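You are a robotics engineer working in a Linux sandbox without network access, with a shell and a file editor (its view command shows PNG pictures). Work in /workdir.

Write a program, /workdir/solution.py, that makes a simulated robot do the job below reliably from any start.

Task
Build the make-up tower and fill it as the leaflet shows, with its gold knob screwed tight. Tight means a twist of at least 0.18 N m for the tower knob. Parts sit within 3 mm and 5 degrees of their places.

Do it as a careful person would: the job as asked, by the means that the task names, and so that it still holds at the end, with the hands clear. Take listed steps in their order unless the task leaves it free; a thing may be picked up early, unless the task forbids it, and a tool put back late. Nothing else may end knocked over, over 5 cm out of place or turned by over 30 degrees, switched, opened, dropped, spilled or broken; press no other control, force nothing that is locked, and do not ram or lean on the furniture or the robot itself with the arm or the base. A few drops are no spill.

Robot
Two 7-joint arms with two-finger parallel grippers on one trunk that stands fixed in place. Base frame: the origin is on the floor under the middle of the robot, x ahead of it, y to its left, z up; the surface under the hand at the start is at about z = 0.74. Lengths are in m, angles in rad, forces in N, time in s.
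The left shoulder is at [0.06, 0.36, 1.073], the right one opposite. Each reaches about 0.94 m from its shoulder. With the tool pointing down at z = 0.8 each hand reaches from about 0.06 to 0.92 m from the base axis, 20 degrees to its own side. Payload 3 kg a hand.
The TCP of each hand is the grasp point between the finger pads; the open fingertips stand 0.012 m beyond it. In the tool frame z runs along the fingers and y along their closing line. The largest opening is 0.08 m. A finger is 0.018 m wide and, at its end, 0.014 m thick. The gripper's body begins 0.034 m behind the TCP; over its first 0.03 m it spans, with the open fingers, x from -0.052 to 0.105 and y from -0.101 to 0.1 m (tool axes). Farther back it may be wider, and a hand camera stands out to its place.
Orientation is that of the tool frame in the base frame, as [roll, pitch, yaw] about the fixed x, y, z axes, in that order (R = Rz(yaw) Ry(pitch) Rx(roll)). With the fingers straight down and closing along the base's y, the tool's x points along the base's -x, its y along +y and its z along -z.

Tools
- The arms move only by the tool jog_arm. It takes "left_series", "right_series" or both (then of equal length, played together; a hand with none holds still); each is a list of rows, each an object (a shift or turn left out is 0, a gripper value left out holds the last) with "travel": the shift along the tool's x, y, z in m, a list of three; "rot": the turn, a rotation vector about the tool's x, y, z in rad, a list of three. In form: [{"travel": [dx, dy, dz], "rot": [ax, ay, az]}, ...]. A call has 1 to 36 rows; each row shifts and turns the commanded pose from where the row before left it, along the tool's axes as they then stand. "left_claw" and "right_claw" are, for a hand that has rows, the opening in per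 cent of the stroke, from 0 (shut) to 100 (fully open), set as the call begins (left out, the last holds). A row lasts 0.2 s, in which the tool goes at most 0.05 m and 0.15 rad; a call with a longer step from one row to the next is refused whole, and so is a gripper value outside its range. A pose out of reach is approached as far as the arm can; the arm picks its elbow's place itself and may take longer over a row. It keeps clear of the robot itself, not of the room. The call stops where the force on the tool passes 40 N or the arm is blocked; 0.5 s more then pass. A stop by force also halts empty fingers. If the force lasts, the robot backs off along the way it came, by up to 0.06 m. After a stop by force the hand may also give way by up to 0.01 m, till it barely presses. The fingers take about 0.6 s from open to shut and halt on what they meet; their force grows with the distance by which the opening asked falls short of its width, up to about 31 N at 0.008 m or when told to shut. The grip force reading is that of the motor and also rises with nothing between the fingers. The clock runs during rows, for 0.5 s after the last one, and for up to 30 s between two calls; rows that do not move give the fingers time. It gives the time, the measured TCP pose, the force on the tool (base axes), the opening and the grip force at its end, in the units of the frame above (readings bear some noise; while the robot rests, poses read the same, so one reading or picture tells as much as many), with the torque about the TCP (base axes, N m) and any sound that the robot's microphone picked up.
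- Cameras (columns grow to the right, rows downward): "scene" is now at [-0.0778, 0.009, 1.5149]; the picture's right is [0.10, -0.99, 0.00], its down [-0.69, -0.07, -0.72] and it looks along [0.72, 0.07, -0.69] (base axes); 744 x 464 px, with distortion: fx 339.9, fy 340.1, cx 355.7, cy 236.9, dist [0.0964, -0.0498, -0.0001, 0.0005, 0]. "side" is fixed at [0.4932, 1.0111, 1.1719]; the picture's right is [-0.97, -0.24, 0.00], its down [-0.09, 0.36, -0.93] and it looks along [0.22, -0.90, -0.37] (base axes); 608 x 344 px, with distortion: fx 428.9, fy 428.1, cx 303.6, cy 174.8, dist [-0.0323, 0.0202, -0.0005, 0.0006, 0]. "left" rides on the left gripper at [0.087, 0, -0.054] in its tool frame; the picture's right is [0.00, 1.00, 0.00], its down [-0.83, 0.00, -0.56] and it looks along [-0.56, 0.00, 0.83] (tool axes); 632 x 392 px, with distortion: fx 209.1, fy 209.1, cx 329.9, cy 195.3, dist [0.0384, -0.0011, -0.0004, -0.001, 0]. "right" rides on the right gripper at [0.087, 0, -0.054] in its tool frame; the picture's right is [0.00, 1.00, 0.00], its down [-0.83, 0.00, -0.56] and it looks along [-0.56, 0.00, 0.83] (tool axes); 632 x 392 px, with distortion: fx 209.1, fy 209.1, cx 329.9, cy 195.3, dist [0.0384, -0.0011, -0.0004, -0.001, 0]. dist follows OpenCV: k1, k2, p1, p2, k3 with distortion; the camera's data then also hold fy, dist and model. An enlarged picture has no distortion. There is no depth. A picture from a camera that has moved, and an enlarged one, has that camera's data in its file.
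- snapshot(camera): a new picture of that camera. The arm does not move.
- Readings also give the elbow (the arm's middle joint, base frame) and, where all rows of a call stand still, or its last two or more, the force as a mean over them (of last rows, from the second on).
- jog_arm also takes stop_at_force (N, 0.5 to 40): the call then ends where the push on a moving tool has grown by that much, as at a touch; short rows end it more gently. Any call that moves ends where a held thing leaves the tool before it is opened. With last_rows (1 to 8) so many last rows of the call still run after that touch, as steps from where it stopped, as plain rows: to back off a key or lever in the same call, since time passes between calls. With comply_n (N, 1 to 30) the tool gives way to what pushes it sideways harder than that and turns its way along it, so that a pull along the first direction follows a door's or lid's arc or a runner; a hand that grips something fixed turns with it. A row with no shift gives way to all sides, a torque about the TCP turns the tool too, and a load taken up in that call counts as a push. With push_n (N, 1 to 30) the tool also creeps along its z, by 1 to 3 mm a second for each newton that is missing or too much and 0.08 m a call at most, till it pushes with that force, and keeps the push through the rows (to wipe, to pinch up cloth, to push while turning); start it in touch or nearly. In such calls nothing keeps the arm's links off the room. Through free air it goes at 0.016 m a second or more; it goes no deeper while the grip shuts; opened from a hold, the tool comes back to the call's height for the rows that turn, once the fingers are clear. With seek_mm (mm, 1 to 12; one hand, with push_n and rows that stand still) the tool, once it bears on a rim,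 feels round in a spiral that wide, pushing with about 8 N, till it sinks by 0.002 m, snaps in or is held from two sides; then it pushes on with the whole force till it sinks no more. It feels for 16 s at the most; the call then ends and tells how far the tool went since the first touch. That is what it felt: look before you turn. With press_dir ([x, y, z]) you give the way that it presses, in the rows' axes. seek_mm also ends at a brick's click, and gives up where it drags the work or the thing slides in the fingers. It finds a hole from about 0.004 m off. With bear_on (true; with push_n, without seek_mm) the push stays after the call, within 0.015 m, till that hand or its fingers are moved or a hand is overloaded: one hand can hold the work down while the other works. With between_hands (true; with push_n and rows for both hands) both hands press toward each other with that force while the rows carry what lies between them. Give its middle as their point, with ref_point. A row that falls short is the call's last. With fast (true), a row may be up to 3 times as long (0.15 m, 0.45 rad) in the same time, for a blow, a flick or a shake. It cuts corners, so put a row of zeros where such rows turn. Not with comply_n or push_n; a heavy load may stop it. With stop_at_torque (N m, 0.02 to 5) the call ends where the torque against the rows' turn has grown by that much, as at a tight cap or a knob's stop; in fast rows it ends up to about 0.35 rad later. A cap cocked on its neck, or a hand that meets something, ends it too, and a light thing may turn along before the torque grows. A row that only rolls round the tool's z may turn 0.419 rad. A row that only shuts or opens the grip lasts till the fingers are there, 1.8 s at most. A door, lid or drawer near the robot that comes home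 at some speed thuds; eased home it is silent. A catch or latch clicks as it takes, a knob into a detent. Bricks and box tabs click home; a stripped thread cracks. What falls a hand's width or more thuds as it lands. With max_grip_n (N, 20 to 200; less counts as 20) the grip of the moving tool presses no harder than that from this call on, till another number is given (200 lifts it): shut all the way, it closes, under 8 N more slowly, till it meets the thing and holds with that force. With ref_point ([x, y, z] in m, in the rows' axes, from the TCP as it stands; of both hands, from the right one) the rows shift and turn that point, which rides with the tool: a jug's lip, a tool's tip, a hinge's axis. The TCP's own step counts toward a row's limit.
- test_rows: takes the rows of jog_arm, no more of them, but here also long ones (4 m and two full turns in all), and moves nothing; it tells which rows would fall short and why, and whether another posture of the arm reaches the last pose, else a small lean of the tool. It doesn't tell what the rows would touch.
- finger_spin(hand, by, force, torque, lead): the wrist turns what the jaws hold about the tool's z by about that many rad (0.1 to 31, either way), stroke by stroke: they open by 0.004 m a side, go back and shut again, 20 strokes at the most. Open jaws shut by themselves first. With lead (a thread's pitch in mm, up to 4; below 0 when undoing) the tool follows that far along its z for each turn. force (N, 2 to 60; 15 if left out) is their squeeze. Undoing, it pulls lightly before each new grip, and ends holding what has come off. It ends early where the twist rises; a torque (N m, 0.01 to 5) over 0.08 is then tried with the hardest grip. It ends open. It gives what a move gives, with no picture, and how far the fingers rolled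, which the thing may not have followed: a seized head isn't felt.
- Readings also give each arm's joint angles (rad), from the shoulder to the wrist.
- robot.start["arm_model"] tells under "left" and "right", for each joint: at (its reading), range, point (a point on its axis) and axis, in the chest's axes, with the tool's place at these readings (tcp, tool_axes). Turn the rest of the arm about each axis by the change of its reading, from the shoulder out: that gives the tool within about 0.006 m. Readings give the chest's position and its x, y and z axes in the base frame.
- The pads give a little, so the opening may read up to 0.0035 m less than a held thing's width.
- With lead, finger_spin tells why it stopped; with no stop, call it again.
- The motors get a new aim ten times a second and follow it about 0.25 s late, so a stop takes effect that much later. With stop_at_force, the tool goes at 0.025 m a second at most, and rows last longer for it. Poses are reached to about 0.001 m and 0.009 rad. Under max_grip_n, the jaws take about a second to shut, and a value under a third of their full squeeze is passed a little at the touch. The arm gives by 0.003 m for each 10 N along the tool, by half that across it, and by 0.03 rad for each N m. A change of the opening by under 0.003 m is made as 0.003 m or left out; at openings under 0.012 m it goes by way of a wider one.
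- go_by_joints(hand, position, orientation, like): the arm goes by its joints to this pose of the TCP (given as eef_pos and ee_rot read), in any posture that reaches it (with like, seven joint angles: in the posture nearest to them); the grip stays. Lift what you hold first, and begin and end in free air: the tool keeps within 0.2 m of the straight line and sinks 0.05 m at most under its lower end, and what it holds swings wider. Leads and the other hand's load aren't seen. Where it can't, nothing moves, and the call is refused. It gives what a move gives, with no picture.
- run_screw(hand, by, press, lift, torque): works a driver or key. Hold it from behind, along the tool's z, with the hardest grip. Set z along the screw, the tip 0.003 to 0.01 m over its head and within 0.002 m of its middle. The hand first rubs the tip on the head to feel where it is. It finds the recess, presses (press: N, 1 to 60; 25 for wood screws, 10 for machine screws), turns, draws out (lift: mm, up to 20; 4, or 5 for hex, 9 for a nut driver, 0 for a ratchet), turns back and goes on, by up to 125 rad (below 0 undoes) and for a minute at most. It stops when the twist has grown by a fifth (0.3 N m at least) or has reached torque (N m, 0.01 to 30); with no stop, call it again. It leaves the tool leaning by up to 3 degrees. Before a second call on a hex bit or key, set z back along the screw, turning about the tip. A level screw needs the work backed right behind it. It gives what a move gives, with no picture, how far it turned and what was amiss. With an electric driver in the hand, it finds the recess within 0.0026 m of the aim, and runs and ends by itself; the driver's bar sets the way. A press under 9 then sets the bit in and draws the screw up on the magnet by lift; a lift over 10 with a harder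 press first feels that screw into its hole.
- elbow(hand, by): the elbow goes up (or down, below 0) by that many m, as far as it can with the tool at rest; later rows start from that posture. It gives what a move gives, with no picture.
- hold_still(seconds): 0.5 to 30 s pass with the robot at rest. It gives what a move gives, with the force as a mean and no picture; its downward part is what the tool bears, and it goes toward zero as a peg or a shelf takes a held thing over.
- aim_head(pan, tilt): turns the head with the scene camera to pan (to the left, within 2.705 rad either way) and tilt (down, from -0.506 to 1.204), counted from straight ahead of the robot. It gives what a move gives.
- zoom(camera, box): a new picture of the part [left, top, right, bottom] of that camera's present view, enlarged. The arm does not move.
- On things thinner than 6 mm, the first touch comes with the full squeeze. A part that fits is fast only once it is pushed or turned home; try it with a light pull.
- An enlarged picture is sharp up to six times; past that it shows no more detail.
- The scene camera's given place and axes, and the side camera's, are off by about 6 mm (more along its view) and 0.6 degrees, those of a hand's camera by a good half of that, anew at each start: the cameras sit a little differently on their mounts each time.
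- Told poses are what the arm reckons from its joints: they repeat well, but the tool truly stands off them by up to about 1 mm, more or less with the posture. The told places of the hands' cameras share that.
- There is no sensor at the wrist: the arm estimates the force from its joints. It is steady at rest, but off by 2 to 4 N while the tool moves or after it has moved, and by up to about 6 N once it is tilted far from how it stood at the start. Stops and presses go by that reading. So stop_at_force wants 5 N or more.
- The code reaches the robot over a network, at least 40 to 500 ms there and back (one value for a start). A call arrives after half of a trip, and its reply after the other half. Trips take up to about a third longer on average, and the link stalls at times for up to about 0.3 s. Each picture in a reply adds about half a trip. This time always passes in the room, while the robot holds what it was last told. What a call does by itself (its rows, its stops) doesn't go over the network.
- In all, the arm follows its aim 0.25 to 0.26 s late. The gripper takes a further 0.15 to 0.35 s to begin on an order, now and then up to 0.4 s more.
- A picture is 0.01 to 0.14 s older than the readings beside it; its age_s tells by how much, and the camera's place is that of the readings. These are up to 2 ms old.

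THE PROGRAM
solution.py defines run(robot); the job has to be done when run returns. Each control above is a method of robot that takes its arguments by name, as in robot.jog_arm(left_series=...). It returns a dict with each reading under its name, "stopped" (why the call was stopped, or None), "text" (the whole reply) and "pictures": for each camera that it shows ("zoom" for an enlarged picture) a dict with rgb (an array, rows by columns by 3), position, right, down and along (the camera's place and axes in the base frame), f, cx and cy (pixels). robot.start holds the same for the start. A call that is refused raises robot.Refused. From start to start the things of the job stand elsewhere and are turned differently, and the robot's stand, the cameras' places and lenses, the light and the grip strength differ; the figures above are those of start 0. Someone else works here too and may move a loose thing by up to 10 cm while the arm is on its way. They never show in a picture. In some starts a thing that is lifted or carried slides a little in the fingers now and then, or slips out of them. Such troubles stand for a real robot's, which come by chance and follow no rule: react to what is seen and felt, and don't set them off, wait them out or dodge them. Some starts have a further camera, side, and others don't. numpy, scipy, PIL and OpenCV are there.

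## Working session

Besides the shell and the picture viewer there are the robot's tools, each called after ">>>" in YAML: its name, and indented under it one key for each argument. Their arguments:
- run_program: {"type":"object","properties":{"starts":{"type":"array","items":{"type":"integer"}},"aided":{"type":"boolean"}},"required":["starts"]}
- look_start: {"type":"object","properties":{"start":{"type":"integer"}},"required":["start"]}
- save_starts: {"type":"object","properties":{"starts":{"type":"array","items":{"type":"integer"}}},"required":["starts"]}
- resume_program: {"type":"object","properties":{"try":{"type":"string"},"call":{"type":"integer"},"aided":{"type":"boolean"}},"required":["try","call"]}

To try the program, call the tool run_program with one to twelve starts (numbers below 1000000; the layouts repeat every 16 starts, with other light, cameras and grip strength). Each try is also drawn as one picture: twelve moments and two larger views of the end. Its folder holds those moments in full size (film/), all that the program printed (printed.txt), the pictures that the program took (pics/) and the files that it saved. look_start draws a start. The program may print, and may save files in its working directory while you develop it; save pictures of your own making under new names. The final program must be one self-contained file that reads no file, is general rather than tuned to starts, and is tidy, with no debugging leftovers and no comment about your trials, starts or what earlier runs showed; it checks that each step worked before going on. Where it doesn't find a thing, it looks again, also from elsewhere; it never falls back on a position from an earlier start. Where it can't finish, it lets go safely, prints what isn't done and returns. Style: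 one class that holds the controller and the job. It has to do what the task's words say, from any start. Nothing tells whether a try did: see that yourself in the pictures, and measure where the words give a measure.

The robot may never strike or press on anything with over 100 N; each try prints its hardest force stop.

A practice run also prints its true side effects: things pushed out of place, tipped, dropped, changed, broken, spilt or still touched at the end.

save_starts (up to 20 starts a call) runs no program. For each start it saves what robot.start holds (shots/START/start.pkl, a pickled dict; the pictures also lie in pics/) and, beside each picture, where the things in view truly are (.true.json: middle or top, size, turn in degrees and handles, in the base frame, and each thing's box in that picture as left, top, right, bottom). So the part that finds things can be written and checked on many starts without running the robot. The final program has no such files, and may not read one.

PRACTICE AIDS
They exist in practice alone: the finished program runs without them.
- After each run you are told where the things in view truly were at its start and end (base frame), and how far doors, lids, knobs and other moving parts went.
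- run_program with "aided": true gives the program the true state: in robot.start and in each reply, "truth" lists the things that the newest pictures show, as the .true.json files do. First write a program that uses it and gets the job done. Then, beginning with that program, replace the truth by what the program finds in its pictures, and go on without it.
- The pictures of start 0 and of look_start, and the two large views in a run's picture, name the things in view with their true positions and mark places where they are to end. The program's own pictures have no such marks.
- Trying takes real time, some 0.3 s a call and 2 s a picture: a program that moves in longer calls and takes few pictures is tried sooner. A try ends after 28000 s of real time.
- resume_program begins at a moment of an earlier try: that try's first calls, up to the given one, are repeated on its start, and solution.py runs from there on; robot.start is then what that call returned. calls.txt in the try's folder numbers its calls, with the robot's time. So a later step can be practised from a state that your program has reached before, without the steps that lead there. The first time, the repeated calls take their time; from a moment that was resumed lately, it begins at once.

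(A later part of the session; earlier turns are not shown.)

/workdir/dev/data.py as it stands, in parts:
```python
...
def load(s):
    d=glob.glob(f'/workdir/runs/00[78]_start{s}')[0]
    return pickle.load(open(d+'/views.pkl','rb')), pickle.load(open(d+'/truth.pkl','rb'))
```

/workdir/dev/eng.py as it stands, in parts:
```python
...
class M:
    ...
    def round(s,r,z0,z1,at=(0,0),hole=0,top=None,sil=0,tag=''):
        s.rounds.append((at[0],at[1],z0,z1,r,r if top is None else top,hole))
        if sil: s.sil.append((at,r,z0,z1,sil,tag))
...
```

```bash
cd /workdir && python dev/dg.py 028 | cut -c1-600; grep -n "calibrated" runs/028_start*/log.txt | cut -c1-200
```

```text
start51  potL. botR. basR. potR
  !117 the pot is not where it was [F143 pot 579,133,740 z1.0 0.72/0.84] potR. potL. potL. potL. divL. divL. divL. divL. colR. larL~0.2. botR. botR. botR. botR. smaR. knoR(8.4) sp18 sp15 sp4 tw[-5.35 -4.81] tw[ 0.15 -0.15] lipR. lipR. lipR. lipR. tw[0.19 1.1 ] min pot-13
start52  basL. potL. potL. potL
  !121 the pot has slipped out of the fingers [F145 pot 699,605,740 z1.0 0.72/0.82] potL. potL. divL
  !205 the divider has slipped out of the fingers divL !240 [F295 div 697,-6,794 z-0.7 0.81/0.85] divL{2.4>1.9,0.2>0.3}(-6.3) [F328 div 692,235,742 z-0.0 0.86/0.85] divL{1.6>0.0,0.5>1.1}(1.7) [F360 div 672,282,741 z1.0 0.55/0.87] divL. divL. divL. divL. colR~0.6. larL. botR. botR
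  !557 the bottle has slipped out of the fingers [F611 bot 668,-320,754 z-0.0 0.69/0.64] botR{1.6>0.0,0.5>1.1}
  !626 the right hand was stopped on its way down: stoppe. [F671 bot 654,-472,740 z1.0 0.59/0.87] botR
  !690 the right hand was stopped on its way: out of reac
  !694 the right hand was stopped on its way: stopped in  !697 !700 !703 !706 !709 !712.
start53 
  !23 the left camera does not see the base where it was !46 !69 !92 !115 !138 !161 !183 !206 basR. potL. potL. potL~0.4. potL~0.4. divL. divL. divL. divL. colR. larL. botR. botR. botR. botR~0.2. smaR~0.2. lipR. knoR(8.1) sp18 sp15 sp4 tw[-3.12 -2.97] tw[-0.37 -0.38] lipR. lipR. lipR. lipR~0.6. tw[-0.8 -0.13] min pot-17
start54  potL. lipL. basL. potL. potL. potL. potL. divL. divL. divL(-1.4) divL. colR~0.6. larL. botR(-1.7) botR. botR. botR. smaR~0.6. knoR(7.7) sp18 sp15 sp3 tw[-5.86 -5.73] tw[0.13 0.04] lipL. lipR. lipR. lipR~0.2. tw[-0.01 -0.4 ] min pot-15
start55  colL
  !54 the column has slipped out of the fingers [F107 col 611,464,757 z0.3 -0.10/0.31] [F121 col 703,-115,724 z1.0 -0.24/0.20] [F133 col 826,-321,729 z1.0 -0.39/0.10] [F147 col 599,547,790 z-0.4 -0.26/0.33] basL. potL. potL. potL. potL
  !245 the pot is not where it was [F298 pot 579,301,740 z1.0 0.74/0.90] [F314 col 699,-118,721 z1.0 -0.24/0.26] [F328 col 626,489,790 z-0.5 -0.31/0.41] [F340 col 612,569,757 z0.2 -0.07/0.41] [F355 col 771,-223,735 z0.9 -0.44/0.13] potL. divL. divL. divL. divL.
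  !494 no column is to be seen [F548 col 699,-124,730 z1.0 -0.35/0.23] [F561 col 646,516,806 z-0.7 -0.03/0.41] [F576 col 889,-340,703 z0.9 -0.21/0.23] [F588 col 756,-236,728 z0.9 -0.39/0.13] !588 [F639 col 702,-117,726 z1.0 -0.25/0.24] [F651 col 798,-246,724 z1.0 -0.22/0.19] [F665 col 643,511,809 z-0.8 -0.08/0.47] [F677 col 630,552,806 z-0.7 -0.10/0.44] !677 [F729 col 704,-124,710 z1.0 0.04/0.31] [F741 col 698,-312,724 z1.0 -0.23/0.21] [F753 col 776,-227,743 z0.9 -0.43/0.11] [F766 col 636,523,806 z-0.7 0.06/0.38] !766 [F817 col 699,-126,730 z1.0 -0.36/0.20] [F830 col 645,515,804 z-0.7 -0.06/0.
start56  potL. potR. basR~0.4. potL. potR. potL. potL. divL. divL. divL. divL. colR. larL~0.2. botR. botR(-1.3) botR. botR. smaR~0.4. smaR. knoR~0.2. knoR(8.6) sp18 sp15 sp4 tw[-4.34 -4.11] tw[-0.21 -0.35] lipR. lipR. lipR. lipR~0.2. tw[-0.95 -0.76] min pot-10
start57  basL~0.2. potL. potL. potL
  !121 the pot is not where it was [F144 pot 642,297,740 z1.0 0.73/0.90] potL. potL~0.2. divL. divL. divL. divL. colR. larL. botR. botR. botR. botR. smaR. knoR(7.6) sp18 sp15 sp3 tw[-2.64 -2.47] tw[-0.17 -0.24] lipR. lipR. lipR. lipR~0.6. tw[ 0.66 -0.05] min pot-20
start58  colR
  !54 the column has slipped out of the fingers [F106 col 629,-307,756 z0.0 0.63/0.87] potL. botR<SLID@142>. basR. potL
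  !183 the pot has slipped out of the fingers [F208 pot 610,466,740 z1.0 0.72/0.93] potL. potL. potL. potL !288 [F311 pot 810,430,740 z1.0 0.74/0.94] potL. divL. divL. divL
  !403 the divider has slipped out of the fingers divL. divL. lipR. botR. colR{1.6>0.0,0.8>0.8}. [F562 col 722,-419,740 z1.0 0.61/0.91] colR. larL~0.2. botL
  !617 the bottle has slipped out of the fingers [F674 bot 623,153,754 z-0.0 0.53/0.69] botL{1.6>1.6,0.0>0.0}<SLID@687>. [F706 bot 663,137,754 z0.0 0.66/0.70] botL{1.6>0.0,0.5>1.1}. [F738 bot 657,158,740 z1.0 0.59/0.85] botL !747 [F802 bot 676,169,755 z-0.0 0.61/0.69] botL{1.6>0.0,0.5>1.1}. [F835 bot 658,158,740 z1.0 0.59/0.90] botL. botR. botR. botR. smaR~0.6<SLID@943>. knoR(7.9) sp18 sp15 sp3 tw[-4.7 -4.59] tw[0.17 0.13] lipR
  !1019 the lipstick has slipped out of the fingers [F1073 lip 727,-102,762 z0.2 0.16/0.29] [F1085 lip 705,-46,802 z-0.6 0.21/0.45] [F1097 lip 630,-109,811 z-0.3 0.08/0.75] [F1109 lip 685,-120,820 z-0.8 0.30/0.33] lipR. lipR. lipR.
  !1178 no lipstick is to be seen [F1234 lip 672,-74,788 z-0.4 0.13/0.42] [F1246 lip 706,-47,806 z-0.6 0.18/0.43] [F1258 lip 641,-111,805 z-0.5 -0.02/1.00] [F1270 lip 752,-588,749 z-0.0 0.76/0.77] lipR{1.6>1.6,0.0>0.0}. [F1303 lip 784,-532,750 z0.0 0.69/0.84] lipR{1.6>0.0,0.5>1.1}. [F1337 lip 743,-513,740 z1.0 0.58/0.80] lipR. tw[0.02 0.73] min pot-20
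runs/028_start51/log.txt:10:[23 32] calibrated left 0.93 [777.85 -75.58 740.6 ] [-0.91 -0.21 -3.17]
runs/028_start51/log.txt:18:[37 61] calibrated right 0.93 [777.72 -74.67 739.92] [-2.39  2.82 -6.97]
runs/028_start52/log.txt:10:[23 34] calibrated left 0.92 [756.67  67.23 739.66] [-0.18  3.56 -4.3 ]
runs/028_start52/log.txt:18:[37 64] calibrated right 0.93 [756.91  67.39 740.64] [ 3.16 -1.25  5.86]
runs/028_start53/log.txt:10:[23 29] calibrated left 0.29 [664.69   7.82 739.11] [-4.69 -1.23 -1.21]
runs/028_start53/log.txt:21:[46 66] calibrated left 0.27 [663.45   7.06 738.86] [-2.32 -1.17 -1.4 ]
runs/028_start53/log.txt:32:[69 102] calibrated left 0.26 [663.5    6.59 738.45] [-1.88 -1.24 -1.39]
runs/028_start53/log.txt:43:[92 138] calibrated left 0.26 [662.52   7.22 737.95] [-2.53 -1.62 -1.05]
runs/028_start53/log.txt:54:[115 174] calibrated left 0.25 [663.12   8.89 738.54] [ 0.05 -1.82 -1.16]
runs/028_start53/log.txt:65:[138 209] calibrated left 0.23 [663.4    6.8  738.72] [-1.86 -1.4  -1.33]
runs/028_start53/log.txt:76:[161 246] calibrated left 0.24 [663.35   6.61 738.35] [-1.94 -1.36 -1.32]
runs/028_start53/log.txt:85:[183 281] calibrated left 0.25 [663.51   6.66 738.49] [-1.83 -1.39 -1.31]
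runs/028_start53/log.txt:96:[206 317] calibrated left 0.25 [663.51   6.66 738.66] [-2.05 -1.34 -1.37]
runs/028_start53/log.txt:107:[229 352] calibrated left 0.91 [662.79   9.74 739.64] [-2.1  -0.27 -2.  ]
runs/028_start53/log.txt:117:[244 380] calibrated right 0.91 [663.4   10.05 740.03] [-4.84 -1.91 -8.08]
runs/028_start54/log.txt:10:[23 32] calibrated left 0.93 [785.75  75.77 739.65] [ 1.58 -1.44 -1.15]
runs/028_start54/log.txt:18:[37 61] calibrated right 0.93 [785.55  76.28 740.63] [-0.87 -1.1   3.27]
runs/028_start55/log.txt:10:[23 34] calibrated left 0.93 [768.86 129.   739.78] [-1.98  2.77  1.03]
runs/028_start55/log.txt:18:[37 64] calibrated right 0.94 [768.35 129.94 739.21] [1.79 0.63 0.75]
runs/028_start56/log.txt:10:[23 30] calibrated left 0.93 [820.43 -22.08 739.86] [-6.53 -0.53  1.31]
runs/028_start56/log.txt:18:[37 59] calibrated right 0.94 [820.31 -23.08 739.6 ] [ 2.54 -0.22 -0.95]
runs/028_start57/log.txt:10:[23 29] calibrated left 0.92 [802.68  47.75 739.78] [ 0.15 -1.84 -2.99]
runs/028_start57/log.txt:18:[37 57] calibrated right 0.93 [802.77  48.12 740.29] [-1.17 -3.02 -6.17]
runs/028_start58/log.txt:10:[23 33] calibrated left 0.92 [794.05 -92.17 740.02] [-0.38  2.99 -3.89]
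runs/028_start58/log.txt:18:[37 62] calibrated right 0.94 [794.13 -91.94 739.17] [-1.61  1.81  0.44]
```

```bash
cd /workdir && awk -F'[][ ]' '$2>=608' runs/028_start52/log.txt | grep -v "tries" | cut -c1-330 | head -70
```

```text
[609 1367]   jog r 16 [ 675. -322.  900.] err [ 0.26 -0.67  0.86] [-1.  2. -1.] F [-0.1  1.5  0.8] gap 79.60 {} 
[611 1368] NOTE fallen bottle [ 675. -322.  755.] -> [ 667.8 -320.4  754.4] axis [ 0.98 -0.2  -0.03] col 0.69 sup 0.64 531
[611 1368 real 1832] PICK bottle right [ 668. -320.  754.] -> [ 652. -472.  740.] h 32 None leans 1.60 0.00 tools 0.50 1.10 cost 12.02 tilt 1.10 yaws 2.94 2.36
[612 1378]   jog r 10 [ 699. -327.  835.] err [-0.15 -0.03  0.01] [ 1. -4.  0.] F [ 1.2  1.2 -0.4] gap 37.50 {'claw': 45.0} 
[614 1379]   around small tier [ 817. -233.] 0.10
[615 1379]   refit bottle d [ 1.06 -0.66 -0.86] [ -0.   8. -15.] z 753.59 sup 0.93 163
[616 1384]   jog r 10 [ 697. -326.  759.] err [-0.72  0.08  0.3 ] [ 2. -0.  1.] F [0.8 0.6 1.6] gap 37.50 {'orce': 9} 
[618 1386]   refit bottle d [-0.92  0.02  0.57] [-0. 12.  7.] z 754.15 sup 0.98 101
[619 1388]   jog r 4 [ 698. -326.  757.] err [0.19 0.29 0.48] [-3. -2.  2.] F [-0.6 -0.1 -0.7] gap 37.50 {'orce': 8} 
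[620 1390]   jog r 1 [ 698. -326.  757.] err [ 0.29  0.29 -0.02] [-3. -2.  2.] F [-0.3  0.1 -1.4] gap 25.80 {'ip_n': 28, 'claw': 0.0} 
[621 1395]   jog r 23 [ 650. -470.  851.] err [0.12 0.28 0.49] [ 3.  1. -2.] F [-0.6 -0.4 -0.7] gap 25.80 {} 
[621 1395]   elbow before r [ 259. -102. 1097.] [ 1.16  1.42 -1.29  2.35 -0.41 -0.4  -1.22] [0.12 0.28 0.49] 
[622 1398]   elbow after r [ 305. -181. 1192.] [ 0.81  0.99 -0.69  2.22  0.97 -0.57 -2.84] [ 0.52 -0.42  0.19] 
[624 1399]   around lipstick [ 608. -322.] 0.00
[624 1399]   around bottle [ 665. -243.] 0.00
[625 1399]   grip bottle d [-0.69  0.11  0.15] [4. 3. 0.] z 820.24 sup 0.99 91
[626 1405]   jog r 10 [ 650. -470.  776.] err [ 0.12 -0.32  2.29] [ 0.  1. -3.] F [0.1 0.1 0.9] gap 25.80 {'orce': 9} stopped in row 10 (right hand): the force on the tool changed by as much as was asked; the commanded pose now lies on the row's line, as far along as the tool got
[626 1405] SETBACK the right hand was stopped on its way down: stopped in row 10 (right hand): the force on the tool changed by as much as was asked; the commanded pose now lies on the row's line, as far along as the tool got
[628 1408]   jog l 6 [ 580.  300. 1120.] err [-0.5  -0.8  -0.46] [1. 2. 2.] F [-0.7  0.2 -1. ] gap 80.00 {'claw': 100.0} 
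[629 1416]   jog r 33 [ 440. -380. 1150.] err [-0.14  0.05 -0.24] [-2.  2.  0.] F [ 2.3  0.1 -0.4] gap 25.80 {} 
[629 1416]   elbow before r [ 117.  -68. 1208.] [ 1.6   1.3  -2.25  2.32  0.89  1.84 -0.91] [-0.14  0.05 -0.24] 
[630 1418]   elbow after r [ -25. -264. 1373.] [ 2.56  0.62 -2.72  2.4   0.25  1.33 -0.29] [-0.24 -0.55 -0.24] 
[633 1420] survey tower 0.74 0.85 1.0 sma51/86 (51/85) rac67/100 (67/100) -69/37|-62/69|-75/10 -69/34|-36/47|-74/73 -65/36|-34/71|-72/50 -61/50|-34/55|-70/54 lip59/100 lip48/87 lip48/83 lip16/75 bot67/93 bot66/88 (66/88) (kno0/0) missing {'knob': 1}
[634 1428]   jog l 14 [ 730.  200. 1080.] err [-0.1  -0.4   0.34] [ 4.  2. -0.] F [-0.4 -1.5 -0.6] gap 80.00 {'claw': 100.0} 
[637 1430] survey tower 0.66 0.80 1.0 sma62/84 (62/84) rac67/100 (67/100) -61/50|-70/58|-34/55 -65/42|-72/51|-34/72 -68/29|-74/72|-36/46 -69/37|-75/10|-62/69 lip59/100 lip55/83 lip52/85 lip51/81 (50/81) bot74/89 bot67/92 (67/91) missing {'knob': 1}
[638 1442]   jog l 13 [ 720.  160. 1080.] err [ 0.2  -0.2   0.24] [-0.  2.  2.] F [ 1.3 -0.9  1. ] gap 80.00 {'claw': 100.0} 
[641 1443] survey tower 0.66 0.77 0.9 sma62/82 (62/81) rac67/94 (68/93) -82/39|-86/41|-72/47 -84/38|-87/49|-73/64 -85/46|-87/48|-74/44 -83/26|-88/8|-80/38 lip70/90 lip59/84 lip58/81 lip55/83 (55/83) bot73/89 bot69/92 (69/91) kno45/87 (13/58) missing {}
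[642 1462]   jog l 25 [ 440.  380. 1150.] err [-0.1  -0.2   0.04] [ 5. -3. -1.] F [ 1.2 -3.1 -1.1] gap 80.00 {'claw': 100.0} 
[643 1469]   jog r 28 [ 650. -470.  851.] err [ 0.32  0.09 -0.61] [-5. -2. -0.] F [-1.2 -0.8 -0.9] gap 25.80 {} 
[643 1469]   elbow before r [ 258. -484. 1301.] [ 2.34 -0.59 -2.4   2.26 -2.26  1.05 -0.65] [ 0.32  0.09 -0.61] 
[644 1471]   elbow after r [ 266. -426. 1317.] [ 2.69 -0.48 -2.75  2.24 -2.2   0.91 -0.54] [ 0.42 -0.21 -0.11] 
[646 1472]   around lipstick [ 608. -323.] 0.00
[646 1472]   around bottle [ 666. -244.] 0.00
[647 1472]   grip bottle d [-0.72  0.14  0.14] [ 6.  4. -0.] z 819.72 sup 0.98 92
[648 1477]   jog r 10 [ 650. -470.  776.] err [ 0.12  0.49 -0.01] [ 0. -8.  5.] F [0.5 0.1 1. ] gap 25.80 {'orce': 9} 
[650 1479]   grip bottle d [-0.68  0.09  0.16] [ 5.  4. -0.] z 745.02 sup 1.00 91
[651 1480]   jog r 1 [ 650. -470.  776.] err [-0.18  0.19 -0.21] [-1. -6.  4.] F [-2.4 -0.3  2.8] gap 25.80 {} 
[652 1483]   jog r 13 [ 650. -470.  756.] err [ 0.82  0.69 14.89] [  7. -31.  19.] F [-1.6 -0.1  0.9] gap 25.80 {'orce': 10} stopped in row 7 (right hand): the force on the tool changed by as much as was asked; the commanded pose now lies on the row's line, as far along as the tool got
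[652 1483]  PRESS bottle [ 0.88 -1.68 -0.18] [-20. -31.  -3.] F [1.06 1.21 0.9 ]
[653 1484]   jog r 1 [ 651. -470.  771.] err [ 0.  -0.3 -0.1] [ 0.  2. -0.] F [-2.   0.3  0.6] gap 35.80 {'claw': 45.0} 
[654 1486]   jog r 6 [ 651. -470.  846.] err [-0.5  -0.3  -0.23] [ 0.  2. -0.] F [-0.8 -1.3  2. ] gap 35.80 {} 
[654 1486]   elbow before r [ 256. -501. 1293.] [ 2.27 -0.64 -2.33  2.25 -2.29  1.05 -0.67] [-0.5  -0.3  -0.23] 
[655 1488]   elbow after r [ 264. -458. 1309.] [ 2.49 -0.54 -2.56  2.24 -2.23  0.95 -0.58] [0.2  0.3  0.17] 
[656 1495]   jog r 32 [ 653. -472.  920.] err [-0.4   0.23 -0.04] [ 3. -5. -1.] F [-1.3  2.1  0.3] gap 35.80 {} 
[656 1495]   elbow before r [ 197. -515. 1326.] [ 1.96 -0.51 -2.16  2.17 -0.88  0.5   0.6 ] [-0.4   0.23 -0.04] 
[657 1497]   elbow after r [ 215. -431. 1351.] [ 2.52 -0.31 -2.72  2.23 -0.32  0.34  0.23] [-0.   -0.07 -0.44] 
[660 1501]   jog r 5 [ 653. -472.  890.] err [-0.5   0.73 -0.14] [ 2. -3. -4.] F [-1.2 -0.9  1.3] gap 35.80 {} 
[660 1501]   elbow before r [ 241. -477. 1319.] [ 2.33 -0.5  -2.49  2.   -0.43  0.78  0.28] [-0.5   0.73 -0.14] 
[661 1502]   elbow after r [ 246. -454. 1325.] [ 2.48 -0.46 -2.65  2.01 -0.31  0.75  0.2 ] [ 0.2   0.13 -0.24] 
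[664 1508]   jog r 14 [ 653. -472.  890.] err [ 0.2   0.33 -0.74] [ 6. -0. -5.] F [ 0.6 -1.   1. ] gap 35.80 {} 
[664 1508]   elbow before r [ 230. -529. 1294.] [ 2.08 -0.65 -2.2   1.98 -0.7   0.87 -1.12] [ 0.2   0.33 -0.74] 
[665 1510]   elbow after r [ 243. -468. 1321.] [ 2.39 -0.48 -2.55  2.   -0.38  0.76 -1.32] [ 0.4   0.63 -0.44] 
[668 1516]   jog r 16 [ 653. -472.  900.] err [ 0.2  -0.37 -0.14] [ 0.  3. -2.] F [-0.6  1.3  0. ] gap 35.80 {} 
[668 1516]   elbow before r [ 209. -507. 1324.] [ 2.06 -0.5  -2.3   2.19 -0.96  0.39 -2.42] [ 0.2  -0.37 -0.14] 
[669 1517]   elbow after r [ 222. -457. 1340.] [ 2.38 -0.38 -2.62  2.23 -0.63  0.27 -2.63] [ 0.5  -0.07 -0.14] 
[671 1519] NOTE fallen bottle [ 653. -472.  765.] -> [ 654.  -471.9  739.5] axis [-0.  0.  1.] col 0.59 sup 0.87 666
[672 1526]   jog l 6 [ 580.  300. 1120.] err [-0.5  -1.3   0.94] [4. 0. 4.] F [-0.4 -1.5 -0.7] gap 80.00 {'claw': 100.0} 
[673 1532]   jog r 27 [ 580. -300. 1120.] err [ 0.26  0.65 -0.84] [2. 4. 4.] F [ 1.2 -0.2  0.4] gap 80.00 {'claw': 100.0} 
[678 1533] survey tower 0.70 0.82 1.0 sma70/81 (69/81) rac69/100 (69/100) -68/39|-62/79|-76/11 -69/40|-36/60|-74/55 -66/57|-34/70|-72/56 -62/60|-34/63|-70/53 lip55/81 lip55/78 lip49/84 lip45/73 (45/72) bot73/89 bot66/87 bot57/88 (56/88) kno60/93 (60/93) missing {}
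[678 1533 real 2017] PICK bottle right [ 752. -403.  740.] -> [615.  69. 827.] h 38.50 None leans 0.00 0.00 tools 0.00 0.00 cost 1.00 tilt 0.00 yaws 0.79 -3.14
[679 1547]   jog l 6 [ 440.  380. 1150.] err [-0.5   0.5  -0.26] [ 6. -5.  4.] F [ 0.7 -1.1 -0.5] gap 80.00 {'claw': 100.0} 
[680 1550]   jog r 10 [ 752. -403.  832.] err [-0.26 -0.2  -0.69] [-4.  3. -4.] F [-0.6  0.2  0.2] gap 24.90 {'claw': 31.2} 
[680 1550]   elbow before r [ 323. -496. 1211.] [ 2.47 -0.94 -2.37  1.56 -0.75  0.96 -0.45] [-0.26 -0.2  -0.69] 
[681 1551]   elbow after r [ 328. -448. 1237.] [ 2.69 -0.81 -2.68  1.59 -0.44  0.85 -0.6 ] [ 0.64 -0.6   0.21] 
[683 1552]   around bottle [ 654. -471.] 0.00
[684 1552]   refit bottle d [-0.26 -1.05 -0.82] [ 0. -2.  0.] z 739.50 sup 0.96 167
[685 1556]   jog r 7 [ 752. -404.  790.] err [-0.07 -0.4   0.06] [-2.  3.  1.] F [-0.1  0.3 -0.7] gap 24.90 {'orce': 9} 
[687 1558]   refit bottle d [ 0.34  0.   -0.24] [ 1. -0.  0.] z 739.26 sup 0.94 157
[688 1560]   jog r 1 [ 752. -404.  790.] err [-0.17 -0.2  -0.14] [ 1. -1. -1.] F [ 0.7  0.1 -0.5] gap 15.10 {'ip_n': 28, 'claw': 0.0} 
[689 1566]   jog r 25 [616.  69. 902.] err [  7.05 -24.42  41.97] [  1.   2. 118.] F [-0.5 -0.3  1.1] gap 15.10 {} 
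```

View /workdir/runs/028_start52/film.png

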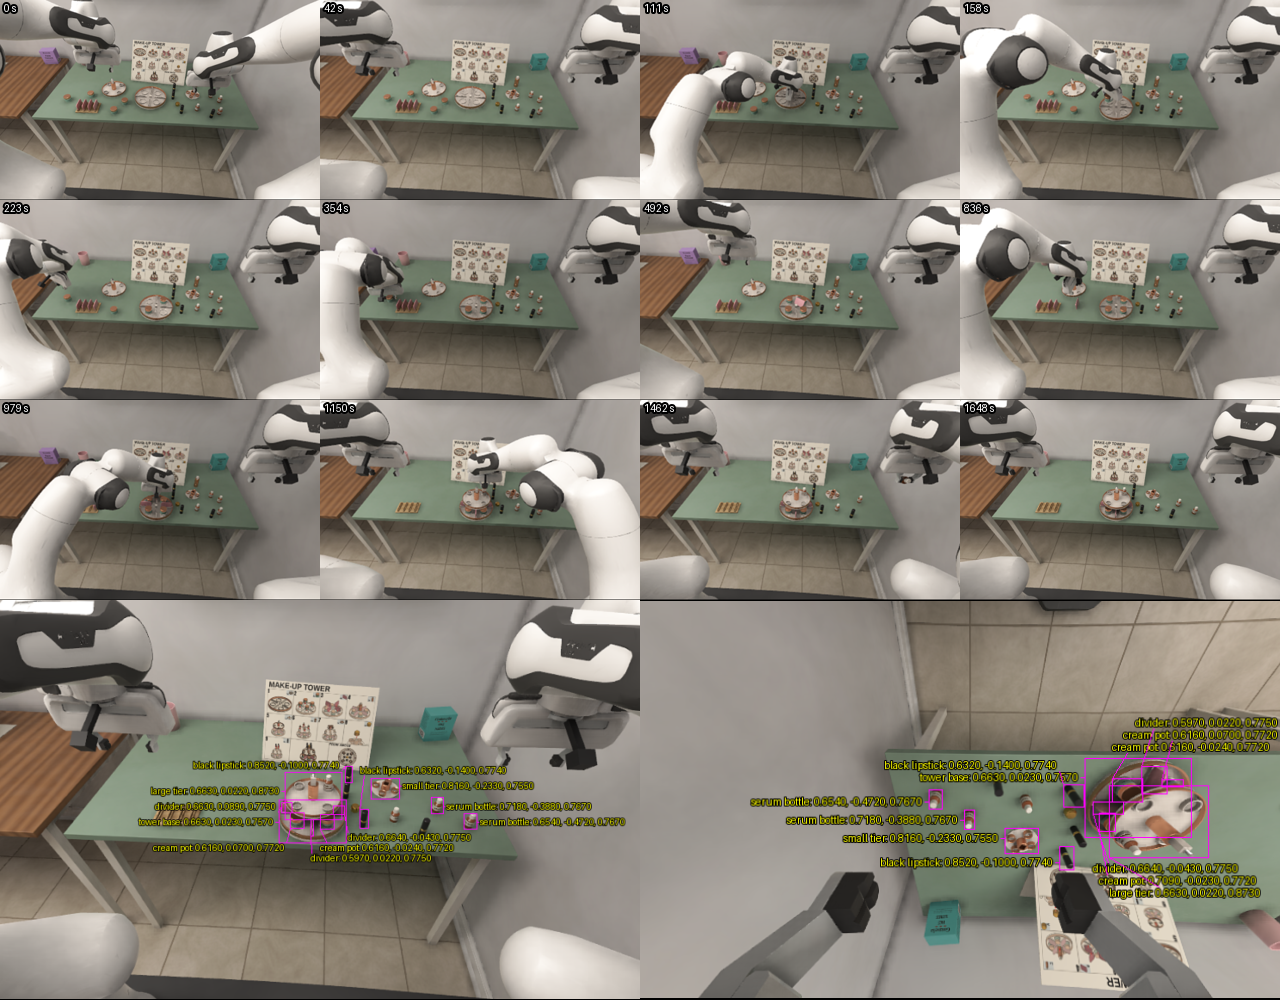

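```bash
cd /workdir && awk -F'[][ ]' '$2>=689' runs/028_start52/log.txt | grep -v "tries" | cut -c1-900 | head -24; python - <<'EOF'
import pickle,glob,numpy as np
s=pickle.load(open(glob.glob('/workdir/shots/*/start.pkl')[0],'rb'))
for side in ('left','right'):
    m=s['arm_model'][side]
    for k,v in m.items(): print(side,k,np.round(np.array(v,float),3).tolist())
EOF
ls runs/028_start52; head -c 600 runs/028_start52/calls.txt
```

```text
[689 1566]   jog r 25 [616.  69. 902.] err [  7.05 -24.42  41.97] [  1.   2. 118.] F [-0.5 -0.3  1.1] gap 15.10 {} 
[689 1566] NOTE time: 1566.1 | left_eef_pos: [0.44, 0.3802, 1.1493] | left_ee_rot: [-3.138, 0.002, 3.138] | left_force: [1.8, -0.6, -1.8] | left_moment: [0.31, 0.18, 0.04] | left_finger_gap: 0.08 | left_gripper_force: 0.0 | left_joint angles: [-0.239, -0.572, 0.152, 2.417, 0.091, 1.292, -0.14] | left_elbow: [-0.0372, 0.324, 1.3829] | right_eef_pos: [0.6233, 0.0448, 0.9443] | right_ee_rot: [3.141, -0.002, -0.112] | right_force: [-0.5, -0.3, 1.1] | right_moment: [0.07, -0.08, 0.32] | right_finger_gap: 0.0151 | right_gripper_force: 27.8 | right_joint angles: [2.855, -1.349, -1.604, 1.499, -1.349, 1.553, -1.822] | right_elbow: [0.3801, -0.368, 1.1401] | right hand out of reach, approached as far as the arm can: row 24 (row 24: joint 1 at its end (1 is at the shoulder); short by 0.033 m and 0.07 rad) | right joints allow a turn about the tool's z of: [3.84, -1.745] | chest position: [0.0, 0.0
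[690 1571]   jog r 19 [ 752. -404.  871.] err [-0.57 -0.4  -0.05] [-2.  1. -1.] F [-0.2  0.2  0.7] gap 15.10 {} 
[690 1571] SETBACK the right hand was stopped on its way: out of reach
[692 1574]   jog l 6 [ 580.  300. 1120.] err [-0.3   0.1   0.44] [4. 0. 4.] F [-0.4 -0.3 -1.1] gap 80.00 {'claw': 100.0} 
[693 1577]   jog r 12 [ 440. -380. 1150.] err [ 248.36   -4.25 -214.64] [  -2.  -11. -608.] F [-0.2 -0.8 -0.6] gap 15.10 {} stopped in row 5 (right hand): the arm was blocked (forearm on something outside); the commanded pose is now the measured one
[693 1577] NOTE time: 1577.0 | left_eef_pos: [0.58, 0.2994, 1.1205] | left_ee_rot: [-3.138, 0.002, 3.138] | left_force: [1.0, -1.8, -1.8] | left_moment: [0.3, 0.16, -0.19] | left_finger_gap: 0.08 | left_gripper_force: 0.0 | left_joint angles: [-0.197, -0.112, 0.3, 2.065, 0.04, 1.182, 0.082] | left_elbow: [0.107, 0.3442, 1.3959] | right_eef_pos: [0.6886, -0.3841, 0.936] | right_ee_rot: [-3.14, 0.011, -2.534] | right_force: [-0.2, -0.8, -0.6] | right_moment: [-0.09, -0.13, 0.15] | right_finger_gap: 0.0151 | right_gripper_force: 28.6 | right_joint angles: [1.998, -1.229, -1.648, 1.81, -1.255, 1.41, 0.021] | right_elbow: [0.259, -0.5989, 1.173] | right joints allow a turn about the tool's z of: [2.094, -3.665] | the right forearm leant on something, up to 78 N | chest position: [-0.0001, 0.0001, 1.0728] | chest axes: [[1.0, 0.0, 0.0], [0.0, 1.0, 0.0], [0.0, 0.0, 1.0]] | head pan, tilt: [0.05
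[694 1579]   jog r 5 [ 752. -404.  871.] err [-0.17 -0.2  -1.25] [ 1. -1.  4.] F [ 0.1 -0.2  0. ] gap 15.10 {} 
[694 1579] SETBACK the right hand was stopped on its way: stopped in row 5 (right hand): the arm was blocked (forearm on something outside); the commanded pose is now the measured one
[696 1582]   jog r 12 [ 440. -380. 1150.] err [ 244.46  -15.05 -218.14] [  -0.  -17. -616.] F [-0.8 -0.2 -0.2] gap 15.10 {} stopped in row 5 (right hand): the arm was blocked (forearm on something outside); the commanded pose is now the measured one
[696 1582] NOTE time: 1582.1 | left_eef_pos: [0.5802, 0.3002, 1.1199] | left_ee_rot: [-3.136, 0.002, 3.14] | left_force: [0.2, -0.9, 0.4] | left_moment: [0.17, 0.15, 0.09] | left_finger_gap: 0.08 | left_gripper_force: 0.0 | left_joint angles: [-0.197, -0.112, 0.3, 2.066, 0.04, 1.182, 0.084] | left_elbow: [0.107, 0.3449, 1.3959] | right_eef_pos: [0.6847, -0.3949, 0.9325] | right_ee_rot: [-3.137, 0.016, -2.526] | right_force: [-0.8, -0.2, -0.2] | right_moment: [0.06, -0.17, 0.07] | right_finger_gap: 0.0151 | right_gripper_force: 28.5 | right_joint angles: [1.965, -1.232, -1.646, 1.829, -1.264, 1.4, 0.0] | right_elbow: [0.251, -0.6051, 1.1721] | right joints allow a turn about the tool's z of: [2.443, -3.665] | the right forearm leant on something, up to 62 N | chest position: [0.0003, 0.0007, 1.0731] | chest axes: [[1.0, 0.0, -0.0004], [0.0, 1.0, -0.0007], [0.0004, 0.0007, 1.0]] | head pan
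[697 1584]   jog r 5 [ 752. -404.  871.] err [-0.27 -2.1  -0.35] [-4.  1.  2.] F [-2.8 -1.2 -0.3] gap 15.10 {} 
[697 1584] SETBACK the right hand was stopped on its way: stopped in row 5 (right hand): the arm was blocked (forearm on something outside); the commanded pose is now the measured one
[699 1588]   jog r 12 [ 440. -380. 1150.] err [ 249.16   -7.75 -215.14] [   1.   -8. -611.] F [ 0.5 -1.3  0.6] gap 15.10 {} stopped in row 5 (right hand): the arm was blocked (forearm on something outside); the commanded pose is now the measured one
[699 1588] NOTE time: 1588.0 | left_eef_pos: [0.58, 0.2972, 1.1212] | left_ee_rot: [-3.138, 0.002, 3.138] | left_force: [0.1, -2.1, -1.2] | left_moment: [0.27, 0.0, 0.07] | left_finger_gap: 0.08 | left_gripper_force: 0.0 | left_joint angles: [-0.194, -0.112, 0.302, 2.063, 0.04, 1.183, 0.087] | left_elbow: [0.1068, 0.3439, 1.3961] | right_eef_pos: [0.6894, -0.3876, 0.9355] | right_ee_rot: [-3.138, 0.007, -2.531] | right_force: [0.5, -1.3, 0.6] | right_moment: [0.08, -0.08, 0.13] | right_finger_gap: 0.0151 | right_gripper_force: 27.9 | right_joint angles: [1.998, -1.218, -1.655, 1.803, -1.246, 1.408, 0.009] | right_elbow: [0.2591, -0.598, 1.176] | right joints allow a turn about the tool's z of: [2.443, -3.665] | the right forearm leant on something, up to 65 N | chest position: [-0.0001, 0.0, 1.0729] | chest axes: [[1.0, 0.0, 0.0001], [0.0, 1.0, 0.0], [-0.0001, 0.0, 1.0]] | head pan, tilt
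[700 1590]   jog r 5 [ 752. -406.  871.] err [ 0.4  -0.07  0.05] [-4.  1.  2.] F [-1.4 -0.2 -1.1] gap 15.10 {} 
[700 1590] SETBACK the right hand was stopped on its way: stopped in row 5 (right hand): the arm was blocked (forearm on something outside); the commanded pose is now the measured one
[702 1593]   jog r 12 [ 440. -380. 1150.] err [ 241.96  -14.85 -215.64] [   5.  -11. -615.] F [2.3 0.3 0.2] gap 15.10 {} stopped in row 5 (right hand): the arm was blocked (forearm on something outside); the commanded pose is now the measured one
[702 1593] NOTE time: 1593.1 | left_eef_pos: [0.5805, 0.2971, 1.1218] | left_ee_rot: [-3.136, 0.002, 3.138] | left_force: [1.5, -2.5, -0.9] | left_moment: [0.54, 0.04, -0.08] | left_finger_gap: 0.08 | left_gripper_force: 0.1 | left_joint angles: [-0.194, -0.112, 0.302, 2.061, 0.04, 1.185, 0.089] | left_elbow: [0.1068, 0.3439, 1.3961] | right_eef_pos: [0.6822, -0.3947, 0.935] | right_ee_rot: [-3.134, 0.009, -2.527] | right_force: [2.3, 0.3, 0.2] | right_moment: [-0.06, 0.12, 0.04] | right_finger_gap: 0.0151 | right_gripper_force: 28.3 | right_joint angles: [1.963, -1.215, -1.648, 1.834, -1.251, 1.4, 0.003] | right_elbow: [0.25, -0.6039, 1.1771] | right joints allow a turn about the tool's z of: [2.443, -3.665] | the right forearm leant on something, up to 68 N | chest position: [0.0003, 0.0007, 1.0731] | chest axes: [[1.0, 0.0, -0.0003], [0.0, 1.0, -0.0007], [0.0003, 0.0007, 1.0]] | head 
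[703 1595]   jog r 5 [ 752. -406.  871.] err [-0.3  -2.67 -0.35] [0. 1. 2.] F [-0.6  0.3  0.8] gap 15.10 {} 
[703 1595] SETBACK the right hand was stopped on its way: stopped in row 5 (right hand): the arm was blocked (forearm on something outside); the commanded pose is now the measured one
[705 1599]   jog r 12 [ 440. -380. 1150.] err [ 250.56   -9.65 -217.44] [   1.   -8. -613.] F [-0.2  0.3  0.3] gap 15.10 {} stopped in row 5 (right hand): the arm was blocked (forearm on something outside); the commanded pose is now the measured one
[705 1599] NOTE time: 1599.0 | left_eef_pos: [0.5803, 0.2954, 1.1218] | left_ee_rot: [-3.138, 0.002, 3.138] | left_force: [-0.7, -1.9, -0.5] | left_moment: [0.35, -0.09, -0.06] | left_finger_gap: 0.08 | left_gripper_force: 0.1 | left_joint angles: [-0.192, -0.11, 0.302, 2.059, 0.04, 1.185, 0.091] | left_elbow: [0.1068, 0.3439, 1.3961] | right_eef_pos: [0.6908, -0.3895, 0.9332] | right_ee_rot: [-3.138, 0.007, -2.529] | right_force: [-0.2, 0.3, 0.3] | right_moment: [-0.09, 0.0, 0.04] | right_finger_gap: 0.0151 | right_gripper_force: 28.1 | right_joint angles: [2.0, -1.213, -1.665, 1.799, -1.243, 1.398, 0.002] | right_elbow: [0.2591, -0.5969, 1.177] | right joints allow a turn about the tool's z of: [2.443, -3.665] | the right forearm leant on something, up to 79 N | chest position: [0.0, 0.0001, 1.073] | chest axes: [[1.0, 0.0, 0.0], [0.0, 1.0, 0.0], [0.0, 0.0, 1.0]] | head pan, tilt: [0.0
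[706 1601]   jog r 5 [ 752. -408.  871.] err [ 0.   -0.27 -0.25] [-1. -1.  4.] F [ 0.  -0.7  0.9] gap 15.10 {} 
left at [0.332, -0.119, 0.088, 2.258, 0.012, 1.002, 0.412]
left range [[-2.862, 2.862], [-1.728, 1.728], [-2.862, 2.862], [0.105, 3.037], [-2.862, 2.862], [-0.576, 3.124], [-3.648, 2.077]]
left point [[0.06, 0.36, 0.0], [0.06, 0.36, 0.0], [0.024, 0.372, 0.314], [0.099, 0.339, 0.324], [0.436, 0.19, 0.186], [0.436, 0.19, 0.186], [0.517, 0.155, 0.079]]
left axis [[0.0, 0.0, -1.0], [0.326, 0.945, 0.0], [0.113, -0.039, -0.993], [0.407, 0.913, 0.01], [-0.772, 0.338, 0.538], [0.401, 0.916, 0.0], [-0.0, -0.0, 1.0]]
left slides [0.0, 0.0, 0.0, 0.0, 0.0, 0.0, 0.0]
left tcp [0.517, 0.155, -0.021]
left tool_axes [[-1.0, 0.0, -0.0], [0.0, 1.0, 0.0], [0.0, 0.0, -1.0]]
right at [0.103, -0.314, 0.141, 2.371, 0.049, 1.082, 0.214]
right range [[-2.862, 2.862], [-1.728, 1.728], [-2.862, 2.862], [0.105, 3.037], [-2.862, 2.862], [-0.576, 3.124], [-3.648, 2.077]]
right point [[0.06, -0.36, 0.0], [0.06, -0.36, 0.0], [-0.037, -0.37, 0.3], [0.039, -0.35, 0.326], [0.407, -0.266, 0.218], [0.407, -0.266, 0.218], [0.493, -0.247, 0.111]]
right axis [[0.0, 0.0, 1.0], [-0.103, 0.995, 0.0], [-0.308, -0.032, 0.951], [-0.235, 0.971, -0.044], [0.863, 0.188, -0.469], [-0.213, 0.977, -0.0], [0.0, -0.0, -1.0]]
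right slides [0.0, 0.0, 0.0, 0.0, 0.0, 0.0, 0.0]
right tcp [0.493, -0.247, 0.011]
right tool_axes [[-1.0, -0.0, -0.0], [-0.0, 1.0, -0.0], [0.0, -0.0, -1.0]]
calls.txt
film
film.png
fits.pkl
log.txt
pics
printed.txt
solution.py
1 1.9 s jog_arm
2 3.4 s jog_arm
3 4.8 s hold_still
4 5.2 s zoom
5 5.8 s zoom
6 6.3 s zoom
7 6.9 s zoom
8 7.4 s zoom
9 8.4 s zoom
10 12.7 s jog_arm
11 15.3 s jog_arm
12 16.7 s hold_still
13 17.1 s zoom
14 19.1 s jog_arm
15 20.5 s hold_still
16 20.9 s zoom
17 24.8 s jog_arm
18 26.2 s hold_still
19 26.6 s zoom
20 30.9 s jog_arm
21 32.4 s elbow
22 33.8 s hold_still
23 34.2 s zoom
24 41.6 s jog_arm
25 45.4 s jog_arm
26 46.8 s hold_still
27 47.2 s zoom
28 49.3 s jog_arm
29 50.7 s hold_still
30 51.1 s zoom
31 54.9 s jog_arm
32 56.3 s hold_still
33 56.7 s zoom
34 61.0 s jog_arm
35 62.5 s elbow
36 63.8
```

```bash
cd /workdir && python - <<'EOF'
import glob,re,numpy as np
for d in sorted(glob.glob('runs/02[2-8]*')):
    rows=[]
    try: L=open(d+'/log.txt').read().splitlines()
    except: continue
    for l in L:
        m=re.match(r'\[(\d+) \d+\]\s+elbow (\w+) (\w) \[(.*?)\] \[(.*?)\]',l)
        if m: rows.append((int(m[1]),m[2],m[3],np.array(m[4].split(),float),np.array(m[5].split(),float)))
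    if not rows: continue
    J=np.array([r[4] for r in rows]); E=np.array([r[3] for r in rows])
    odd=[(r[0],r[2]) for r in rows if r[1]=='after' and np.abs(r[4][[0,2]]).max()>1.6]
    print(d[5:],len(rows)//2,'max|j1,j3,j5|',np.abs(J[:,[0,2,4]]).max(0),'min j6',J[:,5].min(),'max|ey|',np.abs(E[:,1]).max(),'odd',len(odd),odd[:3])
EOF
```

```text
022_start0 4 max|j1,j3,j5| [0.4  0.63 0.75] min j6 0.32 max|ey| 434.0 odd 0 []
022_start1 18 max|j1,j3,j5| [0.74 0.66 0.8 ] min j6 0.36 max|ey| 508.0 odd 0 []
022_start2 50 max|j1,j3,j5| [0.88 0.82 1.66] min j6 0.22 max|ey| 472.0 odd 0 []
022_start3 7 max|j1,j3,j5| [0.53 0.61 0.72] min j6 0.28 max|ey| 422.0 odd 0 []
023_start45 7 max|j1,j3,j5| [0.37 0.58 0.7 ] min j6 0.6 max|ey| 429.0 odd 0 []
023_start46 6 max|j1,j3,j5| [0.53 0.63 0.76] min j6 0.54 max|ey| 459.0 odd 0 []
023_start47 11 max|j1,j3,j5| [0.64 0.6  0.73] min j6 0.44 max|ey| 427.0 odd 0 []
023_start48 10 max|j1,j3,j5| [0.66 0.63 0.75] min j6 0.53 max|ey| 485.0 odd 0 []
023_start49 7 max|j1,j3,j5| [0.41 0.59 0.72] min j6 0.53 max|ey| 420.0 odd 0 []
023_start50 15 max|j1,j3,j5| [1.26 1.08 1.77] min j6 -0.53 max|ey| 433.0 odd 0 []
024_start4 21 max|j1,j3,j5| [1.26 0.78 1.17] min j6 0.08 max|ey| 462.0 odd 0 []
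024_start5 60 max|j1,j3,j5| [0.88 0.94 0.75] min j6 0.27 max|ey| 465.0 odd 0 []
024_start6 24 max|j1,j3,j5| [1.12 0.97 1.46] min j6 -0.33 max|ey| 477.0 odd 0 []
024_start7 15 max|j1,j3,j5| [1.58 1.14 1.97] min j6 -0.56 max|ey| 484.0 odd 0 []
024_start8 28 max|j1,j3,j5| [0.83 1.03 1.96] min j6 -0.5 max|ey| 503.0 odd 0 []
024_start9 20 max|j1,j3,j5| [0.66 0.66 0.7 ] min j6 0.28 max|ey| 463.0 odd 0 []
025_start1 5 max|j1,j3,j5| [0.35 0.59 0.72] min j6 0.33 max|ey| 423.0 odd 0 []
025_start10 9 max|j1,j3,j5| [0.69 0.6  1.1 ] min j6 0.29 max|ey| 483.0 odd 0 []
025_start11 3 max|j1,j3,j5| [0.73 0.59 0.73] min j6 0.6 max|ey| 303.0 odd 0 []
025_start12 5 max|j1,j3,j5| [0.29 0.6  0.72] min j6 0.6 max|ey| 415.0 odd 0 []
025_start13 9 max|j1,j3,j5| [0.73 0.76 1.13] min j6 -0.06 max|ey| 457.0 odd 0 []
025_start3 7 max|j1,j3,j5| [0.38 0.59 0.72] min j6 0.25 max|ey| 429.0 odd 0 []
026_start0 12 max|j1,j3,j5| [0.84 1.24 1.27] min j6 -0.54 max|ey| 422.0 odd 0 []
026_start11 5 max|j1,j3,j5| [0.29 0.64 0.76] min j6 0.35 max|ey| 334.0 odd 0 []
026_start14 15 max|j1,j3,j5| [0.66 1.05 0.78] min j6 0.39 max|ey| 431.0 odd 0 []
026_start15 16 max|j1,j3,j5| [0.73 0.66 1.12] min j6 0.07 max|ey| 450.0 odd 0 []
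026_start2 31 max|j1,j3,j5| [0.9  0.75 0.89] min j6 0.19 max|ey| 482.0 odd 0 []
027_start0 9 max|j1,j3,j5| [0.64 0.66 0.76] min j6 0.52 max|ey| 480.0 odd 0 []
027_start14 22 max|j1,j3,j5| [1.09 1.05 1.38] min j6 0.02 max|ey| 465.0 odd 0 []
027_start15 12 max|j1,j3,j5| [0.46 0.79 0.73] min j6 0.49 max|ey| 420.0 odd 0 []
027_start7 9 max|j1,j3,j5| [0.81 1.32 0.79] min j6 0.49 max|ey| 525.0 odd 0 []
028_start51 8 max|j1,j3,j5| [0.47 0.6  0.71] min j6 0.54 max|ey| 425.0 odd 0 []
028_start52 21 max|j1,j3,j5| [2.74 2.85 2.29] min j6 -0.57 max|ey| 586.0 odd 11 [(630, 'r'), (644, 'r'), (655, 'r')]
028_start53 17 max|j1,j3,j5| [1.49 0.94 0.77] min j6 0.29 max|ey| 445.0 odd 0 []
028_start54 7 max|j1,j3,j5| [0.47 0.59 0.72] min j6 0.57 max|ey| 422.0 odd 0 []
028_start55 46 max|j1,j3,j5| [0.97 0.69 0.79] min j6 0.18 max|ey| 470.0 odd 0 []
028_start56 8 max|j1,j3,j5| [0.34 0.67 0.74] min j6 0.6 max|ey| 419.0 odd 0 []
028_start57 11 max|j1,j3,j5| [0.51 0.61 0.72] min j6 0.61 max|ey| 455.0 odd 0 []
028_start58 21 max|j1,j3,j5| [0.65 0.81 1.08] min j6 0.31 max|ey| 475.0 odd 0 []
```

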